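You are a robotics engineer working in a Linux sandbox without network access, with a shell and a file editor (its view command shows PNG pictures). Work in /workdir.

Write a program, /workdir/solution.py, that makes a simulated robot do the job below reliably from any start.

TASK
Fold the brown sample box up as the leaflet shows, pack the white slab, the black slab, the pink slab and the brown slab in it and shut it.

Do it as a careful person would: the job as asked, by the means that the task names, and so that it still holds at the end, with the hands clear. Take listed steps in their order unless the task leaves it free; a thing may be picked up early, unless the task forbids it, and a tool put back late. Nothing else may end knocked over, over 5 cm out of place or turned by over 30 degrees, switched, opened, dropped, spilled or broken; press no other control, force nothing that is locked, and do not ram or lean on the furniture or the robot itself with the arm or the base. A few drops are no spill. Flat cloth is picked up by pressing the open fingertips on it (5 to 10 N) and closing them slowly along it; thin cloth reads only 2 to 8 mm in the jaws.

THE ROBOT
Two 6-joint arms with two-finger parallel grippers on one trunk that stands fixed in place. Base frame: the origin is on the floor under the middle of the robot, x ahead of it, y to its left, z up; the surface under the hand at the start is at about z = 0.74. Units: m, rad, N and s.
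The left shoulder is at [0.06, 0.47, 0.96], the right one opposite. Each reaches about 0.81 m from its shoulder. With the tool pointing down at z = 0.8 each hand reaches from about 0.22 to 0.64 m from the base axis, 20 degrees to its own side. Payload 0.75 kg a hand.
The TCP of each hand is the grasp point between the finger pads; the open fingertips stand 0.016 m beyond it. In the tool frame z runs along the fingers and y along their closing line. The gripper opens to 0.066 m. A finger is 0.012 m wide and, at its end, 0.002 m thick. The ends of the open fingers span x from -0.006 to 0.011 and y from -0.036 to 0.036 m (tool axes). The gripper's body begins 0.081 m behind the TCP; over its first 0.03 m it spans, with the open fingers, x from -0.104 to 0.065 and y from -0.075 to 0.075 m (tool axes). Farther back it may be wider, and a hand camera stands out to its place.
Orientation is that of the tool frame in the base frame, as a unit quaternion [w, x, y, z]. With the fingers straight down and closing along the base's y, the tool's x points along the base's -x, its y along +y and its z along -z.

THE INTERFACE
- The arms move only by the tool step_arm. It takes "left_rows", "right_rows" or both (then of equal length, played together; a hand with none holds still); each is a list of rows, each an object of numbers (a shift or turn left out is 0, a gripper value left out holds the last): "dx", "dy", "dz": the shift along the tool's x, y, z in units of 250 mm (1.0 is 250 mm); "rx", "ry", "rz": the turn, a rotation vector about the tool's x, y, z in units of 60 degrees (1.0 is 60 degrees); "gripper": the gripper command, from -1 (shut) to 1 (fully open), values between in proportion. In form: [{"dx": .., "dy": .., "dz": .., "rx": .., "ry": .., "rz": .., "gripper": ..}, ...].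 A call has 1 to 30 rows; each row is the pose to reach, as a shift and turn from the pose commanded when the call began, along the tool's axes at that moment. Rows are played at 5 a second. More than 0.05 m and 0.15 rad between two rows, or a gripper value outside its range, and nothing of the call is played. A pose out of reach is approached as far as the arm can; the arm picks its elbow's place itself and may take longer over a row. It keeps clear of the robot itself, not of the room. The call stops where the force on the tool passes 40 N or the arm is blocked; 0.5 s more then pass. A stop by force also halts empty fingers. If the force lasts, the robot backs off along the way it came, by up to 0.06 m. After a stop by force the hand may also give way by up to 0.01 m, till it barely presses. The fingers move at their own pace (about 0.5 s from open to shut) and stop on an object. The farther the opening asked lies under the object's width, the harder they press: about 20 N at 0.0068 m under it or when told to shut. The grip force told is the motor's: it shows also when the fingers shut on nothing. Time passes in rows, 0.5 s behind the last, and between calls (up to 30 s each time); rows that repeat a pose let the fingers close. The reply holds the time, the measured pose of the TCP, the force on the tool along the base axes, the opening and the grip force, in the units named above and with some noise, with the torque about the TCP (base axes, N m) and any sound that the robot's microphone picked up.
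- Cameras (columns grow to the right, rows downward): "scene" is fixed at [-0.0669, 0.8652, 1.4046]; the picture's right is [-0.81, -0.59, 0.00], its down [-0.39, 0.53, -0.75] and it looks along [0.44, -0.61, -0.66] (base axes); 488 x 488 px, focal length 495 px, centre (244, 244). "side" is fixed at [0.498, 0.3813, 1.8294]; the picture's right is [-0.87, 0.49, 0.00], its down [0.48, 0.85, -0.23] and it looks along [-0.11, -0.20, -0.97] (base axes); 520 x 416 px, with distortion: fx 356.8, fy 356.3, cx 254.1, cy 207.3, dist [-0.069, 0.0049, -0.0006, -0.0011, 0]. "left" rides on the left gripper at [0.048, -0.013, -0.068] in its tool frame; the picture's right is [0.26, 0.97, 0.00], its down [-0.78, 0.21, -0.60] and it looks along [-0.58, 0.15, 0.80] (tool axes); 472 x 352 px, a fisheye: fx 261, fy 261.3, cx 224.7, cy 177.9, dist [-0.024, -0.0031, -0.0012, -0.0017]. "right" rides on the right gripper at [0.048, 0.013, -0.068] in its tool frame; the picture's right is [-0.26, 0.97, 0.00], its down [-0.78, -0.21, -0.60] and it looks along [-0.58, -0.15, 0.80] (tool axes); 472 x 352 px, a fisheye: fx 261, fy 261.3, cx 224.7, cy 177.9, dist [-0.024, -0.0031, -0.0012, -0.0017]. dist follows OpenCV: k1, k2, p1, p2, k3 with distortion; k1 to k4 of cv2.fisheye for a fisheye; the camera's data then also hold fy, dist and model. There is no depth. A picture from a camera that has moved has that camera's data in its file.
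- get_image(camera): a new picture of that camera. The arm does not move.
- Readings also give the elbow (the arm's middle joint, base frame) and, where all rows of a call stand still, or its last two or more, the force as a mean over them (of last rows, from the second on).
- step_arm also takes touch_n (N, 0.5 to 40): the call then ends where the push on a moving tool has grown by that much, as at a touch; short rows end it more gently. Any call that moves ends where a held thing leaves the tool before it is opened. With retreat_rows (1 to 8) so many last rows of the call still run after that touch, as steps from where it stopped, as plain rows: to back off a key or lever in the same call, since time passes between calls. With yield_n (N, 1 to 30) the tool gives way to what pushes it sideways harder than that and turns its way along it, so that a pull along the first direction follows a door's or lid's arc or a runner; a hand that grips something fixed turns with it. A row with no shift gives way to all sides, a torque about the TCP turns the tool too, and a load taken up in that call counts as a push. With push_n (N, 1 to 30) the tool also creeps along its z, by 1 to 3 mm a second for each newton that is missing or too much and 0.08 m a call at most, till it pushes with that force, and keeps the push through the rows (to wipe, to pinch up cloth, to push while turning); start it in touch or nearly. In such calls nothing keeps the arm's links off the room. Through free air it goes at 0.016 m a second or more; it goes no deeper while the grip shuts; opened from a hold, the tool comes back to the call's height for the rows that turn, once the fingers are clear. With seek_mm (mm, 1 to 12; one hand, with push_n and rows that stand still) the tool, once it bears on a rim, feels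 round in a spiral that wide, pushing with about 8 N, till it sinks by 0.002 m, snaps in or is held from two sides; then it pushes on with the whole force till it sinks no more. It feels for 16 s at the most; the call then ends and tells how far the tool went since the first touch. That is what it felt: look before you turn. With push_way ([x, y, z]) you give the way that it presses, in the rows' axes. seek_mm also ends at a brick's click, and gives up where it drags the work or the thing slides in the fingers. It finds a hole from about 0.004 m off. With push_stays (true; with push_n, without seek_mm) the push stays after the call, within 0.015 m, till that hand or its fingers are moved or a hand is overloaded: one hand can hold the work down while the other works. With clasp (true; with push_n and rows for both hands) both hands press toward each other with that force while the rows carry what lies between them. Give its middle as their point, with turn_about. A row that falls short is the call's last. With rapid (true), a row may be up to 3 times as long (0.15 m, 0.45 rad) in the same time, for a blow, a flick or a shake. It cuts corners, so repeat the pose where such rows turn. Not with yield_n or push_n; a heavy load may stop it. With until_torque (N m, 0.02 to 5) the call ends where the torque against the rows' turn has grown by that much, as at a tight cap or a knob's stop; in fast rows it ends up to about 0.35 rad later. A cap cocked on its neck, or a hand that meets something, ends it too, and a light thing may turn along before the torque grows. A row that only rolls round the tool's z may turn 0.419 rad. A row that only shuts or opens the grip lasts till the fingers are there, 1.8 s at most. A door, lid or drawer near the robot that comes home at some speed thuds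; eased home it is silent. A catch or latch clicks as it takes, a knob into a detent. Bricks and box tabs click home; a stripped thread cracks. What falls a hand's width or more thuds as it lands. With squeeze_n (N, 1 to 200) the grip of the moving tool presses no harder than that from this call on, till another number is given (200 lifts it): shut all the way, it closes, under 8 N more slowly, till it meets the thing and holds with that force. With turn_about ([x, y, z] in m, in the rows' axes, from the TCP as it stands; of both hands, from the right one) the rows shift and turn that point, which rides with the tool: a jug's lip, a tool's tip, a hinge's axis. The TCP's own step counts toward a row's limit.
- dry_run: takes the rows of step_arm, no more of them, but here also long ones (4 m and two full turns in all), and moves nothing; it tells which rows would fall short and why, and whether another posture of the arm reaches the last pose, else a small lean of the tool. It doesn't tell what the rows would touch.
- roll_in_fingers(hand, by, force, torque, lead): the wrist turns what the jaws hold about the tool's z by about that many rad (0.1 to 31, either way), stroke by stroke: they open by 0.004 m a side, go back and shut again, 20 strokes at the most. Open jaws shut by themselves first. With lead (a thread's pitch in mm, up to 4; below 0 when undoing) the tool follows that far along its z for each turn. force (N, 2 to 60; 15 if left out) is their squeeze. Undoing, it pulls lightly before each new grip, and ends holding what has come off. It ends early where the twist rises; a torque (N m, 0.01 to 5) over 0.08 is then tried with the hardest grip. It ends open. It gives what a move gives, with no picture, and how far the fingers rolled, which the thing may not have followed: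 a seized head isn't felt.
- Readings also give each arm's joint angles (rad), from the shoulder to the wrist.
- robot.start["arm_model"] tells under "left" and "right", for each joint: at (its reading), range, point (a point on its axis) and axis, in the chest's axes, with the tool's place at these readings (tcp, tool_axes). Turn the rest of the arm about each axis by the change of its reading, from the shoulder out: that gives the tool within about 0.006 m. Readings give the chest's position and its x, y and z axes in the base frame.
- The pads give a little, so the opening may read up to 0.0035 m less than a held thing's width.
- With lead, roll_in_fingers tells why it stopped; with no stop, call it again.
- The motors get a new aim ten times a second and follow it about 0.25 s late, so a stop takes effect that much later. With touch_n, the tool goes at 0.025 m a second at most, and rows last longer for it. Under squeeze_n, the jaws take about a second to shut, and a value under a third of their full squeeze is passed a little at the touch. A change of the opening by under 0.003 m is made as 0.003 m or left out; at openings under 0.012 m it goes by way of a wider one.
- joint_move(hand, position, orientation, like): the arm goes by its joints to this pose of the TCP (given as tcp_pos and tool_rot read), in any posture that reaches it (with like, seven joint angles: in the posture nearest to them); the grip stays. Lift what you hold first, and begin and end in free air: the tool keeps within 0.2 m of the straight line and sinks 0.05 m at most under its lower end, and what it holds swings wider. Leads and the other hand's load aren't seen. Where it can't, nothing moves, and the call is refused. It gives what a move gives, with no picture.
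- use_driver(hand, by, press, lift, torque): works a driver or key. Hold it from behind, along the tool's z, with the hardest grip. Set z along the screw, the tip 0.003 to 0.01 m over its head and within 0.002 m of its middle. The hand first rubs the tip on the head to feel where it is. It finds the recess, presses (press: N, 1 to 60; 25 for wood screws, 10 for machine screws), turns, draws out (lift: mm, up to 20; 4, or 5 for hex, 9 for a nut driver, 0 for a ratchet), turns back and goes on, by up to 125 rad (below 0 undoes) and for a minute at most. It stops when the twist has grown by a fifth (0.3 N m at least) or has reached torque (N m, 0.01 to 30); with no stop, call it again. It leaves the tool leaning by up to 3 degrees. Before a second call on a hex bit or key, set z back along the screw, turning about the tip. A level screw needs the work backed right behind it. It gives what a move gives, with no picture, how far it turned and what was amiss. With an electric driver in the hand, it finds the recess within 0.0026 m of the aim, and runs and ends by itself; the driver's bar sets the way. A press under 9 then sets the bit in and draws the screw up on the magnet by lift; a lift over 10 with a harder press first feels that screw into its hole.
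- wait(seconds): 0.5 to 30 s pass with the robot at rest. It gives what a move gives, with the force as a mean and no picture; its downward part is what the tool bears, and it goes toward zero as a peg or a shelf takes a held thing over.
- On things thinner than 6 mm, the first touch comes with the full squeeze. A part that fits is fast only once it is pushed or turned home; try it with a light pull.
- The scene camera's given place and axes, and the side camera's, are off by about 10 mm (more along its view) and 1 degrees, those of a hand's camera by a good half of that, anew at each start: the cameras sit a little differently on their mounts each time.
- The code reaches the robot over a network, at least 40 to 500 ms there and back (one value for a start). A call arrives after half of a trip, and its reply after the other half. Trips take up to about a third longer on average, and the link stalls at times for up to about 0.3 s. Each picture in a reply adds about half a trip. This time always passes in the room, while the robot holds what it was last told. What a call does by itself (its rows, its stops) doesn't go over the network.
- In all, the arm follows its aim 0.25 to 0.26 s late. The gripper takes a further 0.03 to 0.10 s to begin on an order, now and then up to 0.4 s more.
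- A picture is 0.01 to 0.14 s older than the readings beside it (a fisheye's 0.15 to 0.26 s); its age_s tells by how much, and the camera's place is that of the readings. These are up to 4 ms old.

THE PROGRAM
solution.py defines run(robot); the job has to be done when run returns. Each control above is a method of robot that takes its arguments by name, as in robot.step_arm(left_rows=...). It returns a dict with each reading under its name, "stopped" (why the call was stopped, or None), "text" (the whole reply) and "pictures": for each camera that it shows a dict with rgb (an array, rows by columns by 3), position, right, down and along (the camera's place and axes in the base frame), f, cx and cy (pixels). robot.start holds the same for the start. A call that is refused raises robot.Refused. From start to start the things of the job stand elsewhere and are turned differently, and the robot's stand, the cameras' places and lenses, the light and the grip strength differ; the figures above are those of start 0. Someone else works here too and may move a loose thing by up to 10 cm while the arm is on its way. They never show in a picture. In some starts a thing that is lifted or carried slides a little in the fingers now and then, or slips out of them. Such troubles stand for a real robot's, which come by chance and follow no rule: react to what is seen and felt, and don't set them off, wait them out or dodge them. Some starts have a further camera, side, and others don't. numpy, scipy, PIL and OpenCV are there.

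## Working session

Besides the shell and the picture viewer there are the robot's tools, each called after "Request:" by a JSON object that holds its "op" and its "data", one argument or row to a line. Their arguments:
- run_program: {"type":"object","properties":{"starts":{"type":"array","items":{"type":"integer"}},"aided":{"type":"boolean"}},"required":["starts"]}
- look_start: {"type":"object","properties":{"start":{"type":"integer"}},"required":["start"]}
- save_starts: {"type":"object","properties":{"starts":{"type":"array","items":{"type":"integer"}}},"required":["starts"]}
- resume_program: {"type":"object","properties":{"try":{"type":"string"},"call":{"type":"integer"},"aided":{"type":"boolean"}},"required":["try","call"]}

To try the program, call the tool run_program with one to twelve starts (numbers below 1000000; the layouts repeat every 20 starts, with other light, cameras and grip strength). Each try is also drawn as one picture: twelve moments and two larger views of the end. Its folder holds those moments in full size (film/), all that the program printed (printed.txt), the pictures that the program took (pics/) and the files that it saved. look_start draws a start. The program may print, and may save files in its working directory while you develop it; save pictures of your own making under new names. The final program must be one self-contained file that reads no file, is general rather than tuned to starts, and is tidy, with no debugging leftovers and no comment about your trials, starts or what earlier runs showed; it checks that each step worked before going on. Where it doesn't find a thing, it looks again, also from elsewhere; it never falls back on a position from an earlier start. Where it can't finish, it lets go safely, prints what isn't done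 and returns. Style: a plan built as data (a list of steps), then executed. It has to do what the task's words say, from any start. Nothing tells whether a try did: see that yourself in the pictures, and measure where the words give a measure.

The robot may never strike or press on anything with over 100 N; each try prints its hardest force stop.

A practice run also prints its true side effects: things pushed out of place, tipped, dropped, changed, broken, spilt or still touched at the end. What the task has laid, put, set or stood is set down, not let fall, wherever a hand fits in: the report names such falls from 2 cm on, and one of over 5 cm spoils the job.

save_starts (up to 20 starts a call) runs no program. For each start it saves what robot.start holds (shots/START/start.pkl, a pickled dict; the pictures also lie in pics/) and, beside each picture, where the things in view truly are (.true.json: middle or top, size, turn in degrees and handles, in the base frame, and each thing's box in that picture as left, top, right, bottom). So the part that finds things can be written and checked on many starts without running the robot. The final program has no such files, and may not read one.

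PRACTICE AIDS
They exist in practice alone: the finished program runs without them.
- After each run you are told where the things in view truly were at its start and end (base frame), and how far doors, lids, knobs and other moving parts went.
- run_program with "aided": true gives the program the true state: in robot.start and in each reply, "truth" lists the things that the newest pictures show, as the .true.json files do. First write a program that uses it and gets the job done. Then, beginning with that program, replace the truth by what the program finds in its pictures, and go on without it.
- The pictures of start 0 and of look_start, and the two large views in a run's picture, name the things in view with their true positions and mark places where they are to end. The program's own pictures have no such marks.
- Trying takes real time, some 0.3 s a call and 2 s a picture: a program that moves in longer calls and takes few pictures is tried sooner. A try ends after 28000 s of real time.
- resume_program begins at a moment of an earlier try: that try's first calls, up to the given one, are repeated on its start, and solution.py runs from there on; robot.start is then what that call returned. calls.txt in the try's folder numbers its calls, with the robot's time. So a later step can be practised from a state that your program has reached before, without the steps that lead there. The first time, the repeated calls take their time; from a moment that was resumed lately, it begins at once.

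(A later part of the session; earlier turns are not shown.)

```bash
cd /workdir/src; cat d_vision.py
```

```text
# ---------------------------------------------------------------- pictures

def sample(image, uv):
    flat_uv = uv.reshape(len(uv), -1, 2).astype(np.float32)
    return cv2.remap(image, flat_uv[..., 0], flat_uv[..., 1], cv2.INTER_LINEAR).reshape(uv.shape[:-1])


def tints(rgb):
    """Red over green, green over blue and brightness, as logarithms."""
    return np.log(rgb + 4) @ np.float32([[1, 0, 1 / 3], [-1, 1, 1 / 3], [0, -1, 1 / 3]])


def normals(along, outward):
    n = np.stack([along[:, 1], -along[:, 0]], 1) / (np.linalg.norm(along, axis=1)[:, None] + 1e-9)
    return n * np.where(np.sum(n * outward, 1) < 0, -1, 1)[:, None]


class View:
    """A picture with its lens, the joint readings of its arm, and the features that tell card from wood."""

    def __init__(self, name, picture, joints=None, gap=OPEN):
        self.name, self.lens, self.joints, self.gap = name, picture, joints, gap
        u, _, vt = np.linalg.svd(np.array([picture["right"], picture["down"], picture["along"]], float).T)
        self.told = (np.array(picture["position"], float), u @ vt)
        self.wobble = np.zeros(6)
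        self.rgb = cv2.GaussianBlur(picture["rgb"].astype(np.float32), (0, 0), 0.7)
        self.log = np.log(self.rgb + 4)
        self.red = self.log @ np.float32([1, -1.3, 0.3])
        self.light = self.log.mean(2)
        warmth = cv2.GaussianBlur(self.log[..., 0] - self.log[..., 2], (0, 0), 1)
        self.warm = (warmth > 0.45 * np.percentile(warmth, 75)).astype(np.float32)
        self.wood = np.median(tints(self.rgb[(self.warm > 0) & (self.light > np.percentile(self.light, 55))]), 0)

    def free(self, mount):
        """1 where the picture is not hidden by the fingers."""
        free = np.ones(self.light.shape, np.float32)
        for s in (-1, 1) if mount else ():
            points = np.array([(TIP_X + a * (0.006 + 0.33 * d), s * (self.gap / 2 + b * (0.003 + 0.35 * d)), TIP - d)
                               for d in np.arange(-0.001, 0.075, 0.005) for a in (-1, 1) for b in (-0.1, 1)])
            cv2.fillConvexPoly(free, cv2.convexHull(self.project(mount, points).astype(np.int32)), 0)
        return cv2.erode(free, np.ones((5, 5)))

    def pixels(self, q):
        """Where points given in the camera's own axes show."""
        lens, (x, y, z) = self.lens, np.moveaxis(q, -1, 0)
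        if lens.get("model") == "fisheye":
            r = np.hypot(x, y) + 1e-12
            angle = np.arctan2(r, z)
            gain = angle * np.polyval(np.r_[1, lens["dist"][:4]][::-1], np.minimum(angle, 1.3) ** 2) / r
            u, v = x * gain, y * gain
        else:
            u, v = x / np.maximum(z, 0.01), y / np.maximum(z, 0.01)
            if lens.get("dist") is not None:
                k1, k2, p1, p2, k3 = lens["dist"]
                r2 = np.minimum(u * u + v * v, 2)
                gain = 1 + r2 * (k1 + r2 * (k2 + r2 * k3))
                u, v = (u * gain + 2 * p1 * u * v + p2 * (r2 + 2 * u * u),
                        v * gain + p1 * (r2 + 2 * v * v) + 2 * p2 * u * v)
        return np.stack([lens["f"] * u + lens["cx"], lens.get("fy", lens["f"]) * v + lens["cy"]], -1)

    def project(self, camera, points):
        return self.pixels((points - camera[0]) @ camera[1])


def finger_outline():
    """Points, directions and outward ways of the open fingers' outline, in the tool's axes."""
    rows = []
    for s in (-1, 1):
        rows += [([x, s * .033, TIP], [1, 0, 0], [0, -s, 0]) for x in (.0003, .0027, .0052)]
        for d in np.arange(.003, .036, .003):
            rows.append(([-.0021 - .31 * d, s * (.033 + .07 * d), TIP - d], [-.31, s * .07, -1], [-1, -s, 0]))
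            rows.append(([.0076 + .235 * d, s * (.0356 + .325 * d), TIP - d], [.235, s * .325, -1], [1, 0, 0]))
    return [np.array(column, float) for column in zip(*rows)]


def find_mount(view):
    """The hand camera's place and axes on the tool, from the open fingers in its picture, and how well they fit."""
    (points, along, outward), (p, R) = finger_outline(), fk(view.name, view.joints)
    place, axes = told = (R.T @ (view.told[0] - p), R.T @ view.told[1])
    image = view.rgb[..., 0].copy()
    uv = view.project(told, points)
    n = normals(view.project(told, points + along * .001) - uv, view.project(told, points + outward * .001) - uv)
    steps = np.arange(-.0165, .0166, .0015)
    shifts = np.array(np.meshgrid(steps, steps, steps * 1.3)).reshape(3, -1).T
    uv = view.project(told, points[None] - shifts[:, None])
    place = place + shifts[np.clip(sample(image, uv + 3 * n) - sample(image, uv - 3 * n), -20, 40).sum(1).argmax()]
    for reach in (5, 3, 2):
        uv, d = view.project((place, axes), points), np.arange(-reach - 4, reach + 4.1, .25)
        rise = gaussian_filter1d(sample(image, uv[:, None] + d[:, None] * n[:, None]), 3, axis=1, order=1)[:, 16:-16]
        found, weight = uv + d[16:-16][rise.argmax(1)][:, None] * n, np.clip(rise.max(1) / 2 - .3, 0, 1)
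        fit = least_squares(lambda t: np.sum((view.project((t, axes), points) - found) * n, 1) * weight, place,
                            loss="soft_l1", f_scale=0.5, x_scale=0.01)
        place = fit.x
    return place, axes, float(np.mean(weight * (np.abs(fit.fun) < 1)))


OUTLINE, FLUTES, CREASE, STEP = range(4)
# An arm's errors: its joints' zeros, its shoulder's place, and its camera's turn about the fingertips.
ARM_SPREAD = np.array([.035, .015, .015, .045, .035, .04, .008, .008, .005, .01, .01])
LENS_SPREAD = np.array([.015] * 3 + [.015] * 3)
# How far the pictures bear a model out: the weight of the evidence, and the share of its edges that are found.
Fit = namedtuple("Fit", "score share")
WOBBLE = {True: np.array([.0006] * 3 + [.0025] * 3), False: np.array([.0005] * 3 + [.0005] * 3)}


class World:
    """What is known: the errors of arms and fixed cameras, the box's place, and the angle of each crease."""

    def __init__(self):
        self.x = {"box": np.zeros(3), "left": np.zeros(11), "right": np.zeros(11), "scene": np.zeros(6),
                  "side": np.zeros(6), **{name: np.zeros(1) for name in CREASES}}
        self.mount = {}

    def learn_mount(self, views):
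        places, axes, _ = zip(*sorted(map(find_mount, views), key=lambda mount: -mount[2])[:3])
        self.mount[views[0].name] = (np.median(places, 0), axes[0])

    @property
    def box(self):
        return Shape(self.x["box"], {name: math.degrees(self.x[name][0]) for name in CREASES})

    @box.setter
    def box(self, shape):
        self.x.update({name: np.radians([angle]) for name, angle in shape.angles.items()}, box=shape.place.copy())

    def frames(self, x=None):
        x = x or self.x
        return fold(x["box"], {name: float(x[name][0]) for name in CREASES})

    def camera(self, view, x=None, wobble=None):
        error = (x or self.x)[view.name]
        if view.name in HANDS:
            p, R = fk(view.name, view.joints + error[:6])
            (place, axes), turned = self.mount[view.name], R @ Rx(error[9]) @ Ry(error[10])
            t, R = p + error[6:9] + turned @ place, turned @ axes
        else:
            t, R = view.told[0] + error[:3], rot(error[3:]) @ view.told[1]
        wobble = view.wobble if wobble is None else wobble
        return t + wobble[:3], rot(wobble[3:]) @ R

    def edges(self, view, x=None):
        """The model's edges as the view should show them: points in the blank, pixels, and their kind."""
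        frames, camera = self.frames(x), self.camera(view, x)
        middle, along = carry(frames, MARK), carry(frames, MARK_ALONG, True)
        face = carry(frames, np.tile(EZ, (len(MARK), 1)), True)
        out, sight = np.cross(along, face), middle - camera[0]
        far = np.linalg.norm(sight, axis=1)
        across = np.cross(along, sight)
        across *= (np.sign(np.sum(across * out, 1)) / np.linalg.norm(across, axis=1))[:, None]
        lift = np.where(MARK_CREASE, -np.sign(np.sum(face * sight, 1)), np.sign(np.sum(face * across, 1)))
        run = view.project(camera, middle + along * .003) - view.project(camera, middle - along * .003)
        fluted = (~MARK_CREASE & (np.abs(MARK_ALONG[:, 1]) > 0.8) & (out[:, 2] > 0.5)
                  & (np.sum(out * sight, 1) < -0.5 * far) & (np.linalg.norm(run, axis=1) > 4.5))
        lift = lift * ~fluted
        points = middle + face * (lift * CARD / 2)[:, None]
        seen = first_hit(frames, camera[0], middle) * far > far - 0.005
        beyond, before = (first_hit(frames, camera[0], points + s * across * 0.005) for s in (1, -1))
        free = np.isinf(beyond) != np.isinf(before)
        across = np.where((free & np.isinf(before))[:, None], -across, across)
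        bent = np.array([0] + [abs((x or self.x)[name][0]) for name in CREASES])[MARK_PANEL] > 0.35
        kind = np.select([fluted, free, MARK_CREASE & ~bent], [FLUTES, OUTLINE, CREASE], STEP)
        slit = (kind == STEP) & ~MARK_CREASE & (np.abs(np.minimum(beyond, 9) - np.minimum(before, 8)) * far < 0.012)
        uv = view.project(camera, points)
        n = normals(run, view.project(camera, points + across * .002) - uv)
        inside = np.all((uv > 3) & (uv < np.array(view.red.shape[::-1]) - 4), axis=1)
        local = MARK + EZ * (lift * CARD / 2)[:, None]
        return SimpleNamespace(use=seen & ~slit & inside, points=points, across=across, uv=uv, run=run, n=n, kind=kind,
                               points_at=lambda x: carry(self.frames(x), local))

    def slab_edges(self, view, name):
        """The slab's outline as the view should show it."""
        camera, place = self.camera(view), self.x[name]
        points = on_slab(place, SLAB_MARK)
        facing = np.einsum("nij,nj->ni", SLAB_FACES @ slab_axes(place).T, camera[0] - points) > 0
        uv = view.project(camera, points)
        run = view.project(camera, on_slab(place, SLAB_MARK + 0.005 * np.cross(*SLAB_FACES.swapaxes(0, 1)))) - uv
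        return SimpleNamespace(use=facing[:, 0] != facing[:, 1], uv=uv, run=run, n=normals(run, uv - uv.mean(0)),
                               kind=np.full(len(uv), OUTLINE), points_at=lambda x: on_slab(x[name], SLAB_MARK))

    def match(self, view, thing, reach):
        """Looks across each of the thing's edges, up to `reach` pixels, for the place that looks most like it."""
        edges = self.edges(view) if thing == "box" else self.slab_edges(view, thing)
        d = np.arange(-reach - 4, reach + 4.1, 0.5)
        line = edges.uv[:, None] + d[:, None] * edges.n[:, None]
        run = edges.run * np.maximum(1, 4 / (np.linalg.norm(edges.run, axis=1) + 1e-6))[:, None]

        def profile(image):
            return sum(sample(image, line + a * run[:, None]) for a in (-.6, -.3, 0, .3, .6)) / 5

        visible = view.free(self.mount.get(view.name))
        if thing == "box":
            light, kind, visible = profile(view.light), edges.kind[:, None], visible * view.warm
            outline = -gaussian_filter1d(profile(view.red), 3, axis=1, order=1) / 0.0035
            crease = gaussian_filter1d(light, 3, axis=1, order=2) / 0.003
            step = np.abs(gaussian_filter1d(light, 2.5, axis=1, order=1)) / 0.015
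            ripple = np.std([sample(view.light, line + a * run[:, None]) for a in np.linspace(-.9, .9, 7)], 0)
            flutes = -gaussian_filter1d(ripple, 3, axis=1, order=2) / 0.0012
            answer = np.choose(kind, [outline, flutes, crease, step])
        else:
            stone = np.clip(profile((tints(view.rgb) - view.wood)[..., :2] @ np.float32(SLABS[thing].apart)), 0, 1)
            answer = -gaussian_filter1d(stone, 3, axis=1, order=1) / 0.04
        clear = (minimum_filter1d(profile(visible), 15, axis=1) > 0.95) & edges.use[:, None]
        d, answer = d[8:-8], (answer * clear)[:, 8:-8]
        best = np.argmax(np.minimum(answer, 1.5 + 0.1 * answer) * np.exp(-0.5 * (d / reach) ** 2), 1)
        edges.weight = np.clip(answer[np.arange(len(best)), best] - 0.3, 0, 1) * ((edges.kind < CREASE) | (reach <= 6))
        edges.found, edges.clear = edges.uv + d[best][:, None] * edges.n, clear[:, clear.shape[1] // 2]
        edges.view, edges.hangs_on = view, [view.name, thing] + CREASES * (thing == "box")
        return edges

    def misses(self, edges, x=None, wobble=None):
        uv = edges.view.project(self.camera(edges.view, x, wobble), edges.points_at(x or self.x))
        return np.sum((uv - edges.found) * edges.n, 1)

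    def fit(self, views, priors, reaches=(12, 8, 5, 3, 2)):
        """Fits the named unknowns (name: (mean, spread)) to the edges in the views."""
        things = [name for name in priors if name in SLABS] or ["box"]
        slots = [(name, i) for name in priors for i in range(len(self.x[name]))]
        mean = np.concatenate([np.broadcast_to(m, len(self.x[name])) for name, (m, _) in priors.items()])
        firm = np.concatenate([np.broadcast_to(s, len(self.x[name])) for name, (_, s) in priors.items()]
                              + [WOBBLE[view.name in HANDS] for view in views]) ** -2.0
        for reach in reaches:
            matches = [self.match(view, thing, reach) for view in views for thing in things]
            for _ in range(2):
                H, g = np.diag(firm), firm * np.concatenate(
                    [np.concatenate([self.x[name] for name in priors]) - mean] + [view.wobble for view in views])
                for edges in matches:
                    miss = self.misses(edges)
                    J = np.zeros((len(miss), len(firm)))
                    for j, (name, i) in enumerate(slots):
                        if name in edges.hangs_on:
                            x = dict(self.x, **{name: self.x[name] + 1e-5 * np.eye(len(self.x[name]))[i]})
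                            J[:, j] = (self.misses(edges, x) - miss) / 1e-5
                    for i in range(6):
                        J[:, len(slots) + 6 * views.index(edges.view) + i] = (self.misses(
                            edges, wobble=edges.view.wobble + 1e-5 * np.eye(6)[i]) - miss) / 1e-5
                    weight = edges.weight / (1 + (miss / max(1, reach / 3)) ** 2) / max(1, reach / 4)
                    H, g = H + J.T @ (J * weight[:, None]), g + J.T @ (weight * miss)
                move = -np.linalg.solve(H, g)
                for j, (name, i) in enumerate(slots):
                    self.x[name] = self.x[name] + move[j] * np.eye(len(self.x[name]))[i]
                for k, view in enumerate(views):
                    view.wobble = view.wobble + move[len(slots) + 6 * k:][:6]
        return self.tally(matches)

    def tally(self, matches, within=1.5):
        found = np.concatenate([(edges.weight > 0.2) & (np.abs(self.misses(edges)) < within) for edges in matches])
        plain = np.concatenate([edges.clear & (edges.kind != CREASE) for edges in matches])
        good, seen = found.sum(), (found | plain).sum()
        return Fit(good - 1.3 * (seen - good), good / max(30, seen))

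    def settle(self, views, guesses, loose):
        """Finds the box's shape, starting from the guesses, of which the first is the likeliest. The loose creases
        may be far from any of them."""
        def refined(shape, reaches):
            self.box = shape
            for view in views:
                view.wobble = np.zeros(6)
            priors = {name: (self.x[name].copy(), 0.15 if name in loose else 0.04)
                      for name in CREASES if name in loose or shape.may_give(name)}
            return self.fit(views, dict(priors, box=(shape.place, (0.01, 0.01, 0.05))), reaches), self.box

        def evidence(shape):
            self.box = shape
            return self.tally([self.match(view, "box", 3) for view in views], 2.5).score

        def best(first, *others):
            other = max(others, key=lambda result: result[0], default=first)
            return other if other[0].score > first[0].score + 4 * len(views) else first

        shape = swung = refined(best(*(refined(guess, (16, 10, 6, 3, 2)) for guess in guesses))[1], (3, 2))[1]
        for name in loose:
            swung = max((swung.changed({name: angle}) for angle in np.arange(0, 106, 3.0)), key=evidence)
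        fit, self.box = best(refined(shape, (3, 2)), refined(swung, (6, 3, 2)))
        return fit

    def likeness(self, view, name, grid):
        """For points on a level grid: how much each looks like the slab, how much like any stone, and if it shows."""
        camera = self.camera(view)
        uv = view.project(camera, grid).astype(np.float32)
        top = cv2.remap(cv2.GaussianBlur(view.rgb, (0, 0), 1), uv[..., 0], uv[..., 1], cv2.INTER_LINEAR)
        free = sample(view.free(self.mount.get(view.name)), uv) * ((grid - camera[0]) @ camera[1][:, 2] > 0)
        tint, light = tints(cv2.GaussianBlur(top, (0, 0), 2)) - view.wood, tints(top)[..., 2]
        grain = np.abs(light - cv2.GaussianBlur(light, (0, 0), 1.5))
        speckle = cv2.medianBlur(np.uint8(grain.clip(0, 1) * 255), 7) / 255
        look = np.dstack([tint, np.minimum(speckle, 0.03)])
        alike = np.exp(-0.5 * np.sum(((look - SLABS[name].look) / LOOK_SPREAD) ** 2, 2))
        stone = np.clip(tint[..., :2] @ SLABS[name].apart, 0, 1) * (tint[..., 2] > SLABS[name].look[2] - 0.6)
        return np.array([alike, np.maximum(alike, stone), np.ones_like(free)]) * free

    def spot_slab(self, views, name, near, span):
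        """How well the best level place within `span` of a given one fits the slab's look and size, and that place."""
        cell = 0.002
        steps = np.arange(-span - 0.05, span + 0.05, cell)
        grid = np.dstack(np.meshgrid(near[0] + steps, near[1] + steps, [near[2] + SLAB_SIZE[2] / 2])).astype(float)
        alike, stone, shown = sum(self.likeness(view, name, grid) for view in views)
        alike, stone = np.array([alike * (grid[..., 0] > 0.24), stone]) / np.maximum(shown, 1)
        spots, best = np.dstack(np.meshgrid(*[np.arange(-30, 31) * cell] * 2)), (-1, None)
        for heading in near[3] + np.radians(np.arange(-90, 90, 7.5)):
            beyond = np.max(np.abs(spots @ Rz(heading)[:2, :2]) - SLAB_SIZE[:2] / 2, 2)
            inside, ring = beyond < -0.002, (beyond > 0.004) & (beyond < 0.016)
            score = (cv2.filter2D(alike, -1, inside / inside.sum())
                     - cv2.filter2D(stone, -1, ring / ring.sum()))[25:-25, 25:-25]
            row, column = np.unravel_index(score.argmax(), score.shape)
            if score[row, column] > best[0]:
                best = (score[row, column], np.r_[grid[row + 25, column + 25, :2], near[2], heading, 0, 0])
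        return best

    def locate_slab(self, views, name, near):
        """Finds a slab round a place, however it has come to lie; says whether it was seen."""
        def refined(place, tilting):
            self.x[name] = place
            for view in views:
                view.wobble = np.zeros(6)
            fit = self.fit(views, {name: (place.copy(), (0.02, 0.02, 0.015, 0.3, tilting, tilting))}, (16, 10, 6, 3, 2))
            return fit.score - 3 * len(views) * (tilting > 0.1), fit.share, self.x[name]

        score, place = max((self.spot_slab(views, name, lying(near, foot), 0.16)
                            for foot in (TABLE, BOARD, BOARD + SLAB_SIZE[2])), key=lambda found: found[0])
        if score < 0.15:
            return False
        tilts = [(pitch, 0) for pitch in (-0.9, -0.4, 0, 0.4, 0.9, 1.57)] + [(0, -0.4), (0, 0.4)]
        _, share, self.x[name] = max(
            [refined(place + (0, 0, 0, quarter, 0, 0), 0.001) for quarter in (0, math.pi / 2)]
            + [refined(place + (0, 0, 0, quarter, *tilt), 0.3) for quarter in (0, math.pi / 2) for tilt in tilts],
            key=lambda found: found[0])
        return share > 0.5

    def sweep(self, views, places, width=0.008):
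        """How well the box's outline, as it is folded now, fits each of the places (x, y, turn)."""
        total, here = np.zeros(len(places)), self.x["box"]
        for view in views:
            edges, camera = self.edges(view), self.camera(view)
            pick = np.flatnonzero((edges.kind == OUTLINE) & (edges.use | (view.name not in HANDS)))[::2]
            if not len(pick):
                continue
            blur = width * view.lens["f"] / np.linalg.norm(camera[0] - [here[0], here[1], TABLE]) / 2
            warm = cv2.GaussianBlur(view.warm, (0, 0), blur)
            red = cv2.GaussianBlur(view.red * view.warm, (0, 0), blur) / (warm + 1e-3)
            pairs = np.concatenate([edges.points[pick] + s * width * edges.across[pick] for s in (-1, 1)])
            pairs = pairs - flat(here)
            for turn in np.unique(places[:, 2]):
                rows = np.flatnonzero(places[:, 2] == turn)
                uv = view.project(camera, (pairs @ Rz(turn - here[2]).T)[None] + (places[rows] * [1, 1, 0])[:, None])
                (a, b), (wa, wb) = np.split(sample(red, uv), 2, 1), np.split(sample(warm, uv) > 0.7, 2, 1)
                total[rows] += np.sum(np.clip((a - b) / 0.03, -1, 1) * wa * wb - 0.1 * ~wa, 1)
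        return total

    def search(self, views, middle, span, turn_span, step=0.008, turn_step=0.05):
        shifts = np.arange(-span, span + 1e-6, step)
        places = middle + np.array(np.meshgrid(shifts, shifts, np.arange(-turn_span, turn_span + 1e-6, turn_step))
                                   ).reshape(3, -1).T
        self.x["box"] = np.array(middle, float)
        scores = self.sweep(views, places, step)
        self.x["box"] = places[scores.argmax()]
        return scores.max()
```

```bash
cd /workdir/src; cat c_box.py; cat i_plan.py; cat g_work.py
```

```text
# ---------------------------------------------------------------- the blank

CARD = 0.003


def both(half):
    return half + [(-x, y) for x, y in half[::-1]]


def build_panels():
    """name: (parent, a point of its crease, the way out from the crease, outline), all in the flat blank."""
    panels = {
        "base": (None, (0, 0), (0, 1), both([(.0915, -.0965), (.0915, .0965)])),
        "front": ("base", (0, -.0965), (0, -1), both([(.0915, -.1476), (.0915, -.0965)])),
        "rim": ("front", (0, -.1476), (0, -1), both([(.088, -.1544), (.088, -.1476)])),
        "inner": ("rim", (0, -.1544), (0, -1), both([(.085, -.2035), (.0865, -.1544)])),
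        "back": ("base", (0, .0965), (0, 1), both([(.088, .0965), (.088, .147)])),
        "lid": ("back", (0, .147), (0, 1), both([(.0868, .147), (.0868, .3295)])),
        "flap": ("lid", (0, .3295), (0, 1), both([(.082, .3295), (.070, .373)])),
    }
    for mark, s in (("+", 1), ("-", -1)):
        def mine(outline, t=1):
            return [(s * x, t * y) for x, y in outline][::s * t]
        panels["side" + mark] = ("base", (s * .0915, 0), (s, 0),
                                 mine([(.0915, -.0933), (.1418, -.0933), (.1418, .0933), (.0915, .0933)]))
        for name, t in (("front ear", -1), ("back ear", 1)):
            panels[name + mark] = ("side" + mark, (s * .117, t * .0933), (0, t),
                                   mine([(.095, .0933), (.140, .0933), (.140, .135), (.130, .152), (.095, .152)], t))
        panels["wing" + mark] = ("lid", (s * .0868, .24), (s, 0),
                                 mine([(.0868, .153), (.106, .162), (.120, .178), (.130, .200), (.130, .3075),
                                       (.0868, .3245)]))
    return panels


PANELS = build_panels()
NAMES = list(PANELS)
CREASES = NAMES[1:]
# The creases that the tabs of the inner wall lock.
LOCKED = {"front": 90, "rim": 76, "inner": 103, "side+": 89, "side-": 89, "front ear+": 90, "front ear-": 90}
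SHUT = {"back": 87, "lid": 94, "flap": 86, "back ear+": 88, "back ear-": 88}


def fold(place, angles):
    """For each panel (R, t) that takes a point of the flat blank's middle plane to where it is now."""
    frames = {"base": (Rz(place[2]), np.array([place[0], place[1], TABLE + CARD / 2]))}
    for name in CREASES:
        parent, point, out, _ = PANELS[name]
        turn = Rx(angles[name] * out[1]) if out[1] else Ry(-angles[name] * out[0])
        R, t = frames[parent]
        frames[name] = (R @ turn, t + R @ (flat(point) - turn @ flat(point)))
    return frames


class Shape:
    """The box at a place (x, y, turn) with its creases at given angles. Its own Y points to the lid."""

    def __init__(self, place, angles):
        self.place, self.angles = np.array(place, float), dict(angles)
        self.frames = fold(place, {name: math.radians(angle) for name, angle in angles.items()})

    def changed(self, angles=(), place=None):
        return Shape(self.place if place is None else place, {**self.angles, **dict(angles)})

    def shifted(self, X, Y):
        return self.changed(place=[*self.point(X, Y)[:2], self.place[2]])

    def may_give(self, name):
        """Whether a crease can shift by itself: it is not locked, and its panel does not lie flat on the table."""
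        if name in LOCKED and self.angles["front"] > 80 or name == "base":
            return False
        return self.angles[name] > 5 or self.may_give(PANELS[name][0])

    def way(self, X, Y, Z=0.0):
        return Rz(self.place[2]) @ np.array([X, Y, Z], float)

    def point(self, X, Y, Z=0.0):
        return flat(self.place, TABLE) + self.way(X, Y, Z)

    def own(self, point):
        """A point's X and Y."""
        return (flat(point) - flat(self.place)) @ Rz(self.place[2])[:, :2]

    def on(self, name, spot):
        R, t = self.frames[name]
        return R @ flat(spot) + t

    def crease(self, name):
        """A point of the crease, and the axis that folds it further."""
        parent, point, out, _ = PANELS[name]
        return self.on(parent, point), self.frames[parent][0] @ np.cross(flat(out), EZ)


def edge_marks(spacing=0.007):
    """Points along all cuts and creases: place, direction, panel, and whether it is on a crease."""
    def on_crease(name, a, b):
        _, point, out, _ = PANELS[name]
        return all(abs(np.dot(np.subtract(c, point), out)) < 1e-4 for c in (a, b))

    marks = []
    for index, (name, (parent, _, _, outline)) in enumerate(PANELS.items()):
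        for a, b in zip(outline, outline[1:] + outline[:1]):
            if any(PANELS[child][0] == name and on_crease(child, a, b) for child in CREASES):
                continue
            count = int(math.dist(a, b) / spacing)
            for i in range(count):
                marks.append((flat(a) + (flat(b) - flat(a)) * (i + 0.5) / count, unit(flat(b) - flat(a)), index,
                              parent is not None and on_crease(name, a, b)))
    return [np.array(column) for column in zip(*marks)]


MARK, MARK_ALONG, MARK_PANEL, MARK_CREASE = edge_marks()


def carry(frames, points, directions=False):
    R, t = (np.array(part)[MARK_PANEL] for part in zip(*(frames[name] for name in NAMES)))
    return np.einsum("nij,nj->ni", R, points) + (0 if directions else t)


def first_hit(frames, eye, points):
    """How far along the way from the eye to each point (1 at the point) a panel comes first."""
    nearest = np.full(len(points), np.inf)
    for name, (R, t) in frames.items():
        start, way = (eye - t) @ R, (points - eye) @ R
        share = -start[2] / np.where(np.abs(way[:, 2]) < 1e-9, 1e-9, way[:, 2])
        spot = start[:2] + way[:, :2] * share[:, None]
        corners = np.array(PANELS[name][3])
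        side, off = np.roll(corners, -1, 0) - corners, spot[:, None] - corners
        inside = np.all(side[:, 0] * off[..., 1] - side[:, 1] * off[..., 0] >= 0, axis=1) & (share > 0)
        nearest = np.where(inside, np.minimum(nearest, share), nearest)
    return nearest


# ---------------------------------------------------------------- the slabs
# A slab's place is its middle (x, y, z), the turn of its short side, and its tilts about its short and long sides.

SLAB_SIZE, BOARD = np.array([0.050, 0.070, 0.020]), 0.749
# A slab's tints against the table's; the weights of the first two that set it apart from what it lies on;
# and its bed in the box.
Slab = namedtuple("Slab", "look apart bed")
SLABS = {"white": Slab((-0.11, -0.22, 0.25, 0.03), (4.8, -7.2), (0.036, 0.043)),
         "black": Slab((-0.125, -0.26, -1.0, 0.012), (4.0, -6.0), (-0.036, 0.043)),
         "pink": Slab((0.07, -0.18, -0.04, 0.03), (3.2, -4.4), (0.036, -0.037)),
         "brown": Slab((0.21, 0.04, -0.52, 0.007), (5.0, -3.0), (-0.036, -0.037))}
LOOK_SPREAD = (0.07, 0.11, 0.35, 0.015)


def slab_marks():
    """Points along the twelve edges, and the normals of the two faces that meet at each."""
    marks = []
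    for axis, s, t in product(range(3), (-1, 1), (-1, 1)):
        along, a, b = np.roll(np.eye(3), -axis, 0)
        count = round(SLAB_SIZE[axis] / 0.006)
        for share in (np.arange(count) + 1) / (count + 1) - 0.5:
            marks.append(((along * share + (s * a + t * b) / 2) * SLAB_SIZE, (s * a, t * b)))
    return [np.array(column) for column in zip(*marks)]


SLAB_MARK, SLAB_FACES = slab_marks()


def lying(spot, foot, heading=0.0):
    return np.r_[spot[:2], foot + SLAB_SIZE[2] / 2, heading, 0, 0]


def slab_axes(place):
    return Rz(place[3]) @ Rx(place[4]) @ Ry(place[5])


def on_slab(place, points):
    return points @ slab_axes(place).T + place[:3]


def foot_of(place):
    return place[2] - np.abs(slab_axes(place)[2]) @ SLAB_SIZE / 2


def is_level(place):
    return abs(slab_axes(place)[2, 2]) > 0.98


# ---------------------------------------------------------------- the plan

# A step: its stage, its title, where the box is to stand for it, how it is done, and how it is told that it is done.
Step = namedtuple("Step", "stage title place do done")
TRIES = 6


def bent(crease, least):
    return partial(Job.is_bent, **{crease: least})


def bending(stage, title, place, scripts, creases, least):
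    """A step that is done when the first of its creases stands at more than the least angle."""
    return Step(stage, title, place, partial(Job.bend, scripts=scripts, loose=creases), bent(creases[0], least))


def plan():
    """The job in the leaflet's order."""
    steps, where = [], {-1: "near", 1: "far"}
    for sx in (1, -1):
        side = named("side", sx)
        steps += [Step("sides", "lift the %s side" % where[sx], SIDE_PLACE[sx], partial(Job.lift, sx=sx),
                       bent(side, 14))]
        steps += [Step("sides", "%s the %s side up" % (verb, where[sx]), SIDE_PLACE[sx],
                       partial(Job.stand_up, sx=sx, script=script), bent(side, least))
                  for verb, script, least in (("bend", raise_side, 31), ("fold", fold_side, 68))]
    for sx, (sy, ear) in product((-1, 1), ((-1, "front ear"), (1, "back ear"))):
        steps += [bending("ears", "fold the %s %s in" % (where[sx], ear), EAR_PLACE[sx],
                          [partial(fold_ear, sx=sx, sy=sy)], [named(ear, sx)], 74)]
    steps += [
        bending("front", "lift the front wall", FRONT_PLACE, [partial(lift_front, sx=sx) for sx in (-1, 1)], ["front"], 17),
        bending("front", "raise the front wall", FRONT_PLACE, [raise_front], ["front"], 41),
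        Step("rim", "fold the wall top over", FRONT_PLACE, partial(Job.bend, scripts=[fold_rim], loose=["rim", "front"]),
             Job.is_curled),
        Step("lock", "fold the inner wall down", FRONT_PLACE, Job.lock, bent("front", 80)),
        Step("lock", "click the tabs in", FRONT_PLACE, partial(Job.bend, scripts=[press_rim], loose=["front"]),
             Job.has_clicked),
        bending("back", "raise the back wall", FRONT_PLACE, [raise_back], ["back", "lid"], 13),
        Step("back", "press the tabs home", LID_PLACE[1], partial(Job.bend, scripts=[press_rim], loose=["back", "lid"]),
             bent("rim", 84))]
    steps += [bending("lid", "raise the %s wing" % where[sx], LID_PLACE[sx], [partial(raise_wing, sx=sx)],
                      [named("wing", sx)], 33) for sx in (1, -1)]
    steps += [bending("lid", "fold the flap in", LID_PLACE[-1], [raise_flap], ["flap"], 50)]
    steps += [bending("lid", "fold the %s wing in" % where[sx], LID_PLACE[sx], [partial(overfold, sx=sx)],
                      [named("wing", sx)], 83) for sx in (-1, 1)]
    steps += [Step("slabs", "find the slabs", PACK_PLACE, Job.find_slabs, Job.knows_slabs)]
    for name in SLABS:
        steps += [Step(name, "fetch the %s slab" % name, PACK_PLACE, partial(Job.fetch, name=name),
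                       partial(Job.is_fetched, name=name)),
                  Step(name, "pack the %s slab" % name, PACK_PLACE, partial(Job.pack, name=name),
                       partial(Job.is_packed, name=name))]
    return steps + [
        Step("shut", "lay the lid back", PACK_PLACE,
             partial(Job.bend, scripts=[lay_lid_back], loose=["back", "lid", "flap"]), Job.can_shut),
        Step("shut", "shut the lid", PACK_PLACE, Job.shut, Job.is_shut),
        Step("shut", "press the lid home", PACK_PLACE, partial(Job.bend, scripts=[press_lid], loose=["back", "lid"]),
             partial(Job.is_shut, least=177))]


def execute(job, steps):
    """Stage by stage, takes up the first step that is not done; `steps` keeps what remains."""
    while steps:
        stage = [step for step in steps if step.stage == steps[0].stage]
        step = next((step for step in stage if not step.done(job)), None)
        if step is None:
            del steps[:len(stage)]
            continue
        job.tries[step.title] += 1
        if job.tries[step.title] > TRIES:
            raise Failed("could not %s" % step.title)
        try:
            step.do(job, step, (steps[steps.index(step) + 1:] or [step])[0].place)
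        except Failed as trouble:
            print("Trouble at '%s': %s" % (step.title, trouble))


def run(robot):
    job, steps = Job(robot), plan()
    try:
        job.find_blank()
        execute(job, steps)
        print("The box is folded, packed and shut.")
    except (Failed, Lost) as trouble:
        print("Stopped: %s. Not done: %s." % (trouble, "; ".join(step.title for step in steps)))


# ---------------------------------------------------------------- carrying scripts out

DOWN = np.diag([-1.0, 1.0, -1.0])
LOW_THINGS = 0.775
HIGH = {"left": Pose(np.array([0.33, 0.28, 1.06]), Ry(0.25) @ DOWN, OPEN),
        "right": Pose(np.array([0.33, -0.30, 1.0]), DOWN, OPEN)}


class Worker:
    """Takes the hands to where scripts begin, and plays the scripts."""

    def __init__(self, robot):
        self.world = World()
        self.body = Body(robot, self.world)
        self.arms = self.body.arms
        self.doubts = []

    def picture(self, camera):
        picture = self.body.robot.get_image(camera=camera)["pictures"][camera]
        return View(camera, picture, *((self.arms[camera].q, self.arms[camera].gap) if camera in HANDS else ()))

    def box_points(self):
        """Points of the box, and of the other shapes that it may have till it has been seen again."""
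        return np.vstack([carry(shape.frames, MARK)[::3] for shape in [self.world.box] + self.doubts])

    def clearance(self, pose, box_points):
        """How far the gripper is above everything that stands on the table."""
        points = hull(pose)
        near = np.linalg.norm(points[:, None, :2] - box_points[:, :2], axis=2) < 0.07
        return min(np.min(points[:, 2] - np.where(near, box_points[:, 2], LOW_THINGS).max(1).clip(LOW_THINGS)),
                   0.1 - 50 * max(cramped(pose), on_platform(pose)))

    def route(self, hand, q):
        """The lowest poses over the hand and over the posture q that a straight way in the joints joins freely."""
        arm, box_points = self.arms[hand], self.box_points()
        ends = []
        for start in (arm.last.q, q):
            poses, qs = [arm.pose_at(start, arm.last.gap)], [start]
            for _ in range(14):
                pose = raised(poses[-1], 0.02)
                while not arm.postures(pose):
                    pose = pose._replace(p=pose.p + 0.005 * unit(SHOULDER[hand] - pose.p + HAND * pose.R[:, 2]))
                poses.append(pose)
            lowest = next((i for i, pose in enumerate(poses) if self.clearance(pose, box_points) > 0.02), 14)
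            ends.append([(pose, arm.follow(poses[:i + 1], start)[-1]) for i, pose in enumerate(poses) if i >= lowest])
        ways = []
        for (i, (up, qa)), (j, (over, qb)) in product(*(list(enumerate(end))[::2] for end in ends)):
            if leeway(np.array([qa, qb])) > 0.02:
                free = min(self.clearance(arm.pose_at(between_q, OPEN), box_points)
                           for between_q in np.linspace(qa, qb, 13))
                ways.append((max(0, 0.02 - free) * 1000 + i + j, up, qb))
                if ways[-1][0] == 0:
                    break
        if not ways:
            raise Failed("the %s hand has no way there" % hand)
        return min(ways, key=lambda way: way[0])[1:]

    def reach(self, hand, pose, q):
        """Up, across and down to the pose, in the posture q."""
        arm = self.arms[hand]
        up, across = self.route(hand, q)
        if np.linalg.norm(up.p - arm.aim.p) > 0.005:
            self.body.play(hand, Move([up]))
        self.body.travel(hand, across)
        self.body.play(hand, Move([arm.aim._replace(gap=pose.gap), pose, pose]))
        arm.trim()

    def choose(self, hand, scripts, easy=0.0):
        """Of several ways to do a thing (each a list of moves), the one that suits the arm, and its first posture."""
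        cost, index, q = self.arms[hand].easiest(scripts, easy)
        if cost > 8:
            raise NoRoom("the %s hand has no room to work there" % hand)
        return index, q

    def go(self, hand, poses):
        """Goes to the first of the poses that suits the arm."""
        for pose in poses:
            cost, _, q = self.arms[hand].easiest([[Move([pose])]])
            if cost < 2:
                return self.reach(hand, pose, q)
        raise Failed("the %s hand has no room to look from there" % hand)

    def let_go(self, hand):
        """Stops pressing, opens the jaws and draws them back; where they are caught, opens them wider and rises."""
        arm = self.arms[hand]
        try:
            self.body.play(hand, Move([raised(arm.pose_at(arm.q, arm.last.gap), 0.003)]))
            self.body.play(hand, release(arm.aim, min(OPEN, max(arm.gap + 0.01, 0.02)), 0.04))
        except Failed:
            pose = arm.aim._replace(gap=min(OPEN, arm.gap + 0.015))
            self.body.play(hand, Move([pose, pose, raised(pose, 0.05)], step=0.01))

    def play(self, hand, moves):
        try:
            for move in moves:
                self.body.play(hand, move)
        except Failed:
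            self.let_go(hand)
            raise

    def view_of(self, hand, target, heading, height=0.15):
        """A picture of a point, with the fingers straight down and the camera looking along the heading."""
        box_points = self.box_points()

        def pose_for(heading):
            for rise in np.arange(0, 0.2, 0.02):
                p = target + Rz(heading) @ np.array([-0.68, 0, 1]) * (height + rise)
                pose = Pose(np.r_[np.clip(p[0], 0.27, 0.52), p[1:]], Rz(heading) @ DOWN, OPEN)
                if self.clearance(pose, box_points) > 0.025:
                    break
            return pose

        poses = [pose_for(heading + change) for change in (0, 0.3, -0.3, 0.6, -0.6)]
        self.go(hand, [pose._replace(p=pose.p + k * (HIGH[hand].p - pose.p)) for k in (0, 0.3, 0.6) for pose in poses])
        return self.picture(hand)
```

```bash
cd /workdir; ls runs/080_start23 | head -30; grep -n -i -A12 "brown" runs/080_start23/log.txt | tail -80; cat src/dev.py
```

```text
calls.txt
film
film.png
joints.pkl
log.txt
mark_113.pkl
mark_130.pkl
mark_155.pkl
mark_177.pkl
mark_199.pkl
mark_21.pkl
mark_221.pkl
mark_243.pkl
mark_281.pkl
mark_303.pkl
mark_325.pkl
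mark_344.pkl
mark_375.pkl
mark_400.pkl
mark_41.pkl
mark_416.pkl
mark_434.pkl
mark_472.pkl
mark_494.pkl
mark_523.pkl
mark_550.pkl
mark_570.pkl
mark_599.pkl
mark_61.pkl
mark_630.pkl
248:   brown est [ 302.  -355.1  758.9  -98.5   -0.    -0. ] true [618. -69. 759.] y-38 t0
249-== fetch the white slab (mark 570, 1514 s)
250-  survey#51 q0.90  d[0 1 0]  | box 380,245 y2 
251-  see#52 right white est [478.  -88.8 761.3 -39.9   0.   -0. ] true [481. -88. 759.] y-40 t0 q1.00 | box 380,245 y2 
252-  see#53 right white est [314.5  77.7 753.8  -0.1   0.   -0. ] true [317.  78. 750.] y0 t0 q1.00 | box 380,245 y2 
253-== pack the white slab (mark 599, 1557 s)
254-  survey#54 q0.88  d[0 1 0]  | box 380,245 y2 
255-  see#55 left white est [316.5  74.2 748.4  -0.7   0.   -0. ] true [317.  78. 750.] y0 t0 q1.00 | box 380,245 y2 
256-  seek#56 white est [297.    2.4 751.2   1.5   0.   -0. ] true [298.   4. 750.] y2 t0 | box 380,245 y2 
257-  FAILED the left hand's jaws stand at 0.0 mm
258-== fetch the white slab (mark 630, 1596 s)
259-  survey#57 q0.92  d[0 1 0]  | box 380,245 y2 
260-  see#58 right white est [294.1   2.3 753.5   1.7   0.   -0. ] true [298.   4. 750.] y2 t0 q1.00 | box 380,245 y2 
--
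282:== fetch the brown slab (mark 786, 1841 s)
283-  survey#75 q0.90  d[0 1 0] L+5 | box 380,245 y2 
284:  see#76 right brown est [ 302.  -355.1  758.9  -98.5   -0.    -0. ] true [618. -69. 759.] y-38 t0 q0.00 | box 380,245 y2 
285:  seek#77 brown est [ 302.  -355.1  758.9  -98.5   -0.    -0. ] true [618. -69. 759.] y-38 t0 | box 380,245 y2 
286-end | box 380,245 y2 


# ================= development harness (not part of the final program)
import pickle, base64, time, traceback
np.set_printoptions(linewidth=200, suppress=True, precision=1)
TRUE = {'left side': 'side-', 'right side': 'side+', 'left front ear': 'front ear-', 'right front ear': 'front ear+', 'left back ear': 'back ear-', 'right back ear': 'back ear+',
        'front wall': 'front', 'wall top': 'rim', 'inner wall': 'inner', 'back wall': 'back', 'lid': 'lid', 'lid flap': 'flap', 'left lid wing': 'wing-', 'right lid wing': 'wing+'}
ABBR = {'side-': 'S-', 'side+': 'S+', 'front ear-': 'FE-', 'front ear+': 'FE+', 'back ear-': 'BE-', 'back ear+': 'BE+', 'front': 'F', 'rim': 'R', 'inner': 'I', 'back': 'B', 'lid': 'L', 'flap': 'FL', 'wing-': 'W-', 'wing+': 'W+'}
class Spy:
    def __init__(self, robot):
        self.r, self.n, self.start, self.Refused, self.truth, self.heard = robot, 0, robot.start, robot.Refused, {}, ''
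        self.note(robot.start)
    def note(self, r):
        self.truth.update({t['name']: t for t in r.get('truth', [])})
        self.heard += ' '.join(re.findall(r'heard: .*', r.get('text', '')))
        if r.get('stopped') and LOG: log('  STOP@%d' % self.n, r['stopped'][:110])
    def __getattr__(self, k):
        f = getattr(self.r, k)
        def call(*a, **kw):
            r = f(*a, **kw); self.n += 1; self.note(r); return r
        return call
LOG = open('log.txt', 'w') if 'run' in globals() and not globals().get('OFFLINE') else None
def log(*a):
    LOG.write(' '.join(map(str, a)) + '\n'); LOG.flush()
class Dev(Job):
    KEEP = ('moved', 'packed')
    def __init__(self, robot):
        super().__init__(Spy(robot)); self.spy = self.body.robot; self.nsaved = 0; self.shown = {}; self.gauge = None; self.title = 'start'; self.t0 = time.time(); self.doubts_ = None
        play = self.body.play
        def logged(hand, move):
            self.depth += 1
            try: play(hand, move)
            finally:
                self.depth -= 1; note(hand, 'in' if self.inside else 'free')
                if self.inside and not self.depth: self.say('  .', hand)
        self.joint_log = []; self.depth = 0; travel = self.body.travel
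        def note(hand, kind):
            a = self.arms[hand]; self.joint_log.append((hand, kind, self.title, a.last.q.copy(), a.last.side.copy(), a.last.press, a.bias.copy(), a.q.copy(), a.gap, tuple(a.last.command), np.r_[self.body.reply[hand + '_wrist_force'], self.body.reply[hand + '_torque']]))
        def travelled(hand, q): travel(hand, q); note(hand, 'travel')
        self.body.play = logged; self.body.travel = travelled; self.inside = False
        if STATE:
            ds = [pickle.loads(base64.b64decode(s)) for s in STATE]; c = lambda t: np.array(t.get('brown sample box', {'centre': [0, 0, 0]})['centre'])
            d = min(ds, key=lambda d: sum(np.abs(d['arms'][h][1][0] - a.q).sum() for h, a in self.arms.items()) + 100 * np.abs(c(d['truth']) - c(self.spy.truth)).sum())
            self.spy.n, self.gauge = d['n'], d['gauge']; self.spy.truth = {**d['truth'], **self.spy.truth}
            self.world.x.update({k: lying(v, v[3], v[2]) if k in SLABS and len(v) == 4 else v for k, v in d['x'].items()}); self.world.mount = d['mount']
            for k, v in d.get('more', {}).items(): setattr(self, k, v)
            for h, a in self.arms.items(): a.bias, a.last = d['arms'][h][0], Row(*d['arms'][h][1])
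    def mark(self):
        pickle.dump(dict(n=self.spy.n, gauge=self.gauge, truth=self.spy.truth, x=self.world.x, mount=self.world.mount, more={k: getattr(self, k, None) for k in self.KEEP},
                         arms={h: (a.bias, tuple(a.last)) for h, a in self.arms.items()}), open('mark_%d.pkl' % self.spy.n, 'wb'))
    def play(self, hand, moves):
        self.inside = True
        try: super().play(hand, moves)
        finally: self.inside = False
    def tplace(self):
        b = self.spy.truth['brown sample box']; return np.array([b['centre'][0], b['centre'][1], math.radians(b['yaw'])])
    def tangles(self):
        A = {n: self.spy.truth['brown sample box ' + k]['now'] for k, n in TRUE.items() if 'brown sample box ' + k in self.spy.truth}
        if self.title == 'shut the lid' and 'lid' in A:
            l = self.spy.truth['brown sample box lid']; v = np.subtract(l['centre'], l['pivot']) @ Rz(self.tplace()[2])
            A['back'] = (math.degrees(math.atan2(v[2], v[1])) + 60) % 360 - 60 - A['lid']
        return A
    def tbox(self):
        if 'brown sample box' not in self.spy.truth: return None
        if self.gauge is None: self.gauge = self.tplace(), self.world.x['box'].copy()
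        t0, b0 = self.gauge
        return self.world.box.changed(self.tangles(), b0 + np.r_[(Rz(b0[2] - t0[2]) @ flat(self.tplace() - t0))[:2], (self.tplace() - t0)[2]])
    def say(self, tag, hand='left'):
        a = self.arms[hand]; s = ''
        if 'brown sample box' in self.spy.truth:
            b = self.spy.truth['brown sample box']; A = self.tangles()
            s = 'box %d,%d y%d' % (*(np.array(b['centre'][:2]) * 1000).round(), b['yaw']) + (' t%d' % b['tilt'] if b['tilt'] else '')
            s += ''.join(' %s=%.0f' % (ABBR[k], v) for k, v in A.items() if abs(v - self.shown.get(k, 0)) > (1.2 if k == 'front' else 2.5))
            self.shown.update({k: v for k, v in A.items() if abs(v - self.shown.get(k, 0)) > (1.2 if k == 'front' else 2.5)})
        if tag == '  .': tag += ' e%s F%s g%.1f' % (((a.pose_at(a.q, 0).p - a.aim.p) * 1000).round().astype(int), np.round(self.body.reply[hand + '_wrist_force']).astype(int), a.gap * 1000) + ('/%d' % g if (g := self.body.reply[hand + '_grasp_force']) > 3 else '')
        if tag.startswith('  .') and self.title == 'fold the inner wall down' and (t := self.tbox()):
            P = a.pose_at(a.q, a.gap); tips = sorted((P.p + P.R @ [TIP_X, k * a.gap / 2, TIP] for k in (1, -1)), key=lambda p: p[1] - p[2] * .1)
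            s += ' tips ' + ' '.join('%.0f,%.0f' % (t.own(p)[1] * 1000 + 96.5, (p[2] - TABLE) * 1000) for p in tips)
        if tag.startswith('  .') and self.title == 'shut the lid' and (t := self.tbox()):
            P = a.pose_at(a.q, a.gap); tips = sorted((P.p + P.R @ [TIP_X, k * a.gap / 2, TIP] for k in (1, -1)), key=lambda p: -p[1])
            (u, v), tip = [((p - t.frames[n][1]) @ t.frames[n][0] - [0, .3295, -.0015]) * 1000 for p, n in zip(tips, ('lid', 'flap'))], t.on('flap', (0, .373))
            s += ' a%.0f(%+.0f) b%.0f(%+.0f) tip %.0f,%.0f' % (-u[1], -u[2], v[1], -v[2], t.own(tip)[1] * 1000, (tip[2] - TABLE) * 1000)
        log(tag, '|', s, self.spy.heard); self.spy.heard = ''
    def keep(self, tag, views, **more):
        t = self.tbox(); self.nsaved += 1
        pickle.dump(dict(tag=tag, title=self.title, views=[(v.name, v.lens, v.joints, v.gap) for v in views], x={k: x.copy() for k, x in self.world.x.items()}, mount=dict(self.world.mount),
                         true=t and (t.place, t.angles), truth=dict(self.spy.truth), **more), open('views_%03d.pkl' % self.nsaved, 'wb'))
    def picture(self, camera):
        v = super().picture(camera); self.recent = (getattr(self, 'recent', []) + [v])[-8:]; return v
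    def survey(self, guesses, loose=(), sure=True):
        settle = self.world.settle
        def watched(views, guesses, loose):
            fit = settle(views, guesses, loose); b, t = self.world.box, self.tbox()
            self.keep('survey', views, guesses=[(g.place, g.angles) for g in guesses], loose=list(loose))
            self.say('  survey#%d q%.2f %s' % (self.nsaved, fit.share, ' '.join('%s%.0f' % (ABBR[k], b.angles[k]) for k in loose)) + (' d%s %s' % (((b.place - t.place) * [1000, 1000, 57]).round().astype(int),
                     ' '.join('%s%+.0f' % (ABBR[k], b.angles[k] - t.angles[k]) for k in CREASES if abs(b.angles[k] - t.angles[k]) > 4)) if t else ''))
            return fit
        self.world.settle = watched
        try: return super().survey(guesses, loose, sure)
        finally: del self.world.settle
    def find_box(self, guesses):
        g = super().find_box(guesses); t = self.tbox(); self.keep('find', self.recent[-2:], guesses=[(g.place, g.angles) for g in guesses])
        self.say('  find#%d %s' % (self.nsaved, t and (g[0].place - t.place) * [1000, 1000, 57])); return g
    def look_closely(self):
        o = self.world.x['box'].copy(); r = super().look_closely(); r2 = (self.world.x['box'] - o) * [1000, 1000, 57]; self.keep('standoff', self.recent[-1:]); self.say('  standoff#%d %s %s q%.2f' % (self.nsaved, r, r2, self.world.tally([self.world.match(self.recent[-1], 'box', 2)]).share)); return r
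    def slab(self, name):
        t = self.spy.truth.get(name + ' slab')
        return '%s est %s' % (name, self.world.x[name] * [1000, 1000, 1000, 57.3, 57.3, 57.3]) + (' true %s y%d t%d' % (np.array(t['centre']) * 1000, t['yaw'], t['tilt']) if t else '')
    def see_slab(self, hand, name):
        old = self.world.x[name].copy()
        try: return super().see_slab(hand, name)
        finally: self.keep('see', self.recent[-1:], name=name, old=old); self.say('  see#%d %s %s q%.2f' % (self.nsaved, hand, self.slab(name), self.world.tally([self.world.match(self.recent[-1], name, 2)]).share))
    def seek_slab(self, name, places):
        try: return super().seek_slab(name, places)
        finally: self.keep('seek', self.recent[-3:], name=name, places=places); self.say('  seek#%d %s' % (self.nsaved, self.slab(name)))
def run(robot):
    W = Dev(robot); steps = plan()
    def wrap(step):
        def do(job, step_, leave):
            W.title = step.title; W.mark(); log('== %s (mark %d, %.0f s)' % (step.title, W.spy.n, time.time() - W.t0))
            try: return step.do(job, step, leave)
            except Failed as e: log('  FAILED', e); raise Failed('@%d ' % W.spy.n + str(e)[-90:])
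            finally:
                if step.stage == 'slabs' and W.knows_slabs(): W.keep('slabs', W.recent[-6:]); [log('  ', W.slab(k)) for k in SLABS]
        return step._replace(do=do)
    try:
        if not STATE:
            fit = W.find_blank(); W.tbox(); W.keep('blank', W.recent[-7:]); W.say('calib %.2f %s efforts %.1f %.1f' % (fit.share, W.world.x['left'] * 1000, W.effort(1), W.effort(-1)))
        steps = [wrap(s) for s in plan()]
        if STATE and FROM: steps = steps[next(i for i, s in enumerate(steps) if s.stage == FROM):]
        steps = steps[:next((i + 1 for i, s in enumerate(steps) if s.title == UNTIL), len(steps))]
        execute(W, steps); print('DONE', end=' ')
    except (Failed, Lost) as e: print('STOPPED', e)
    except Exception: print(traceback.format_exc()[-900:])
    pickle.dump(W.joint_log, open('joints.pkl', 'wb')); W.picture('scene'); W.say('end'); print('%d calls %.0f s' % (W.spy.n, time.time() - W.t0))
UNTIL = FROM = None
```

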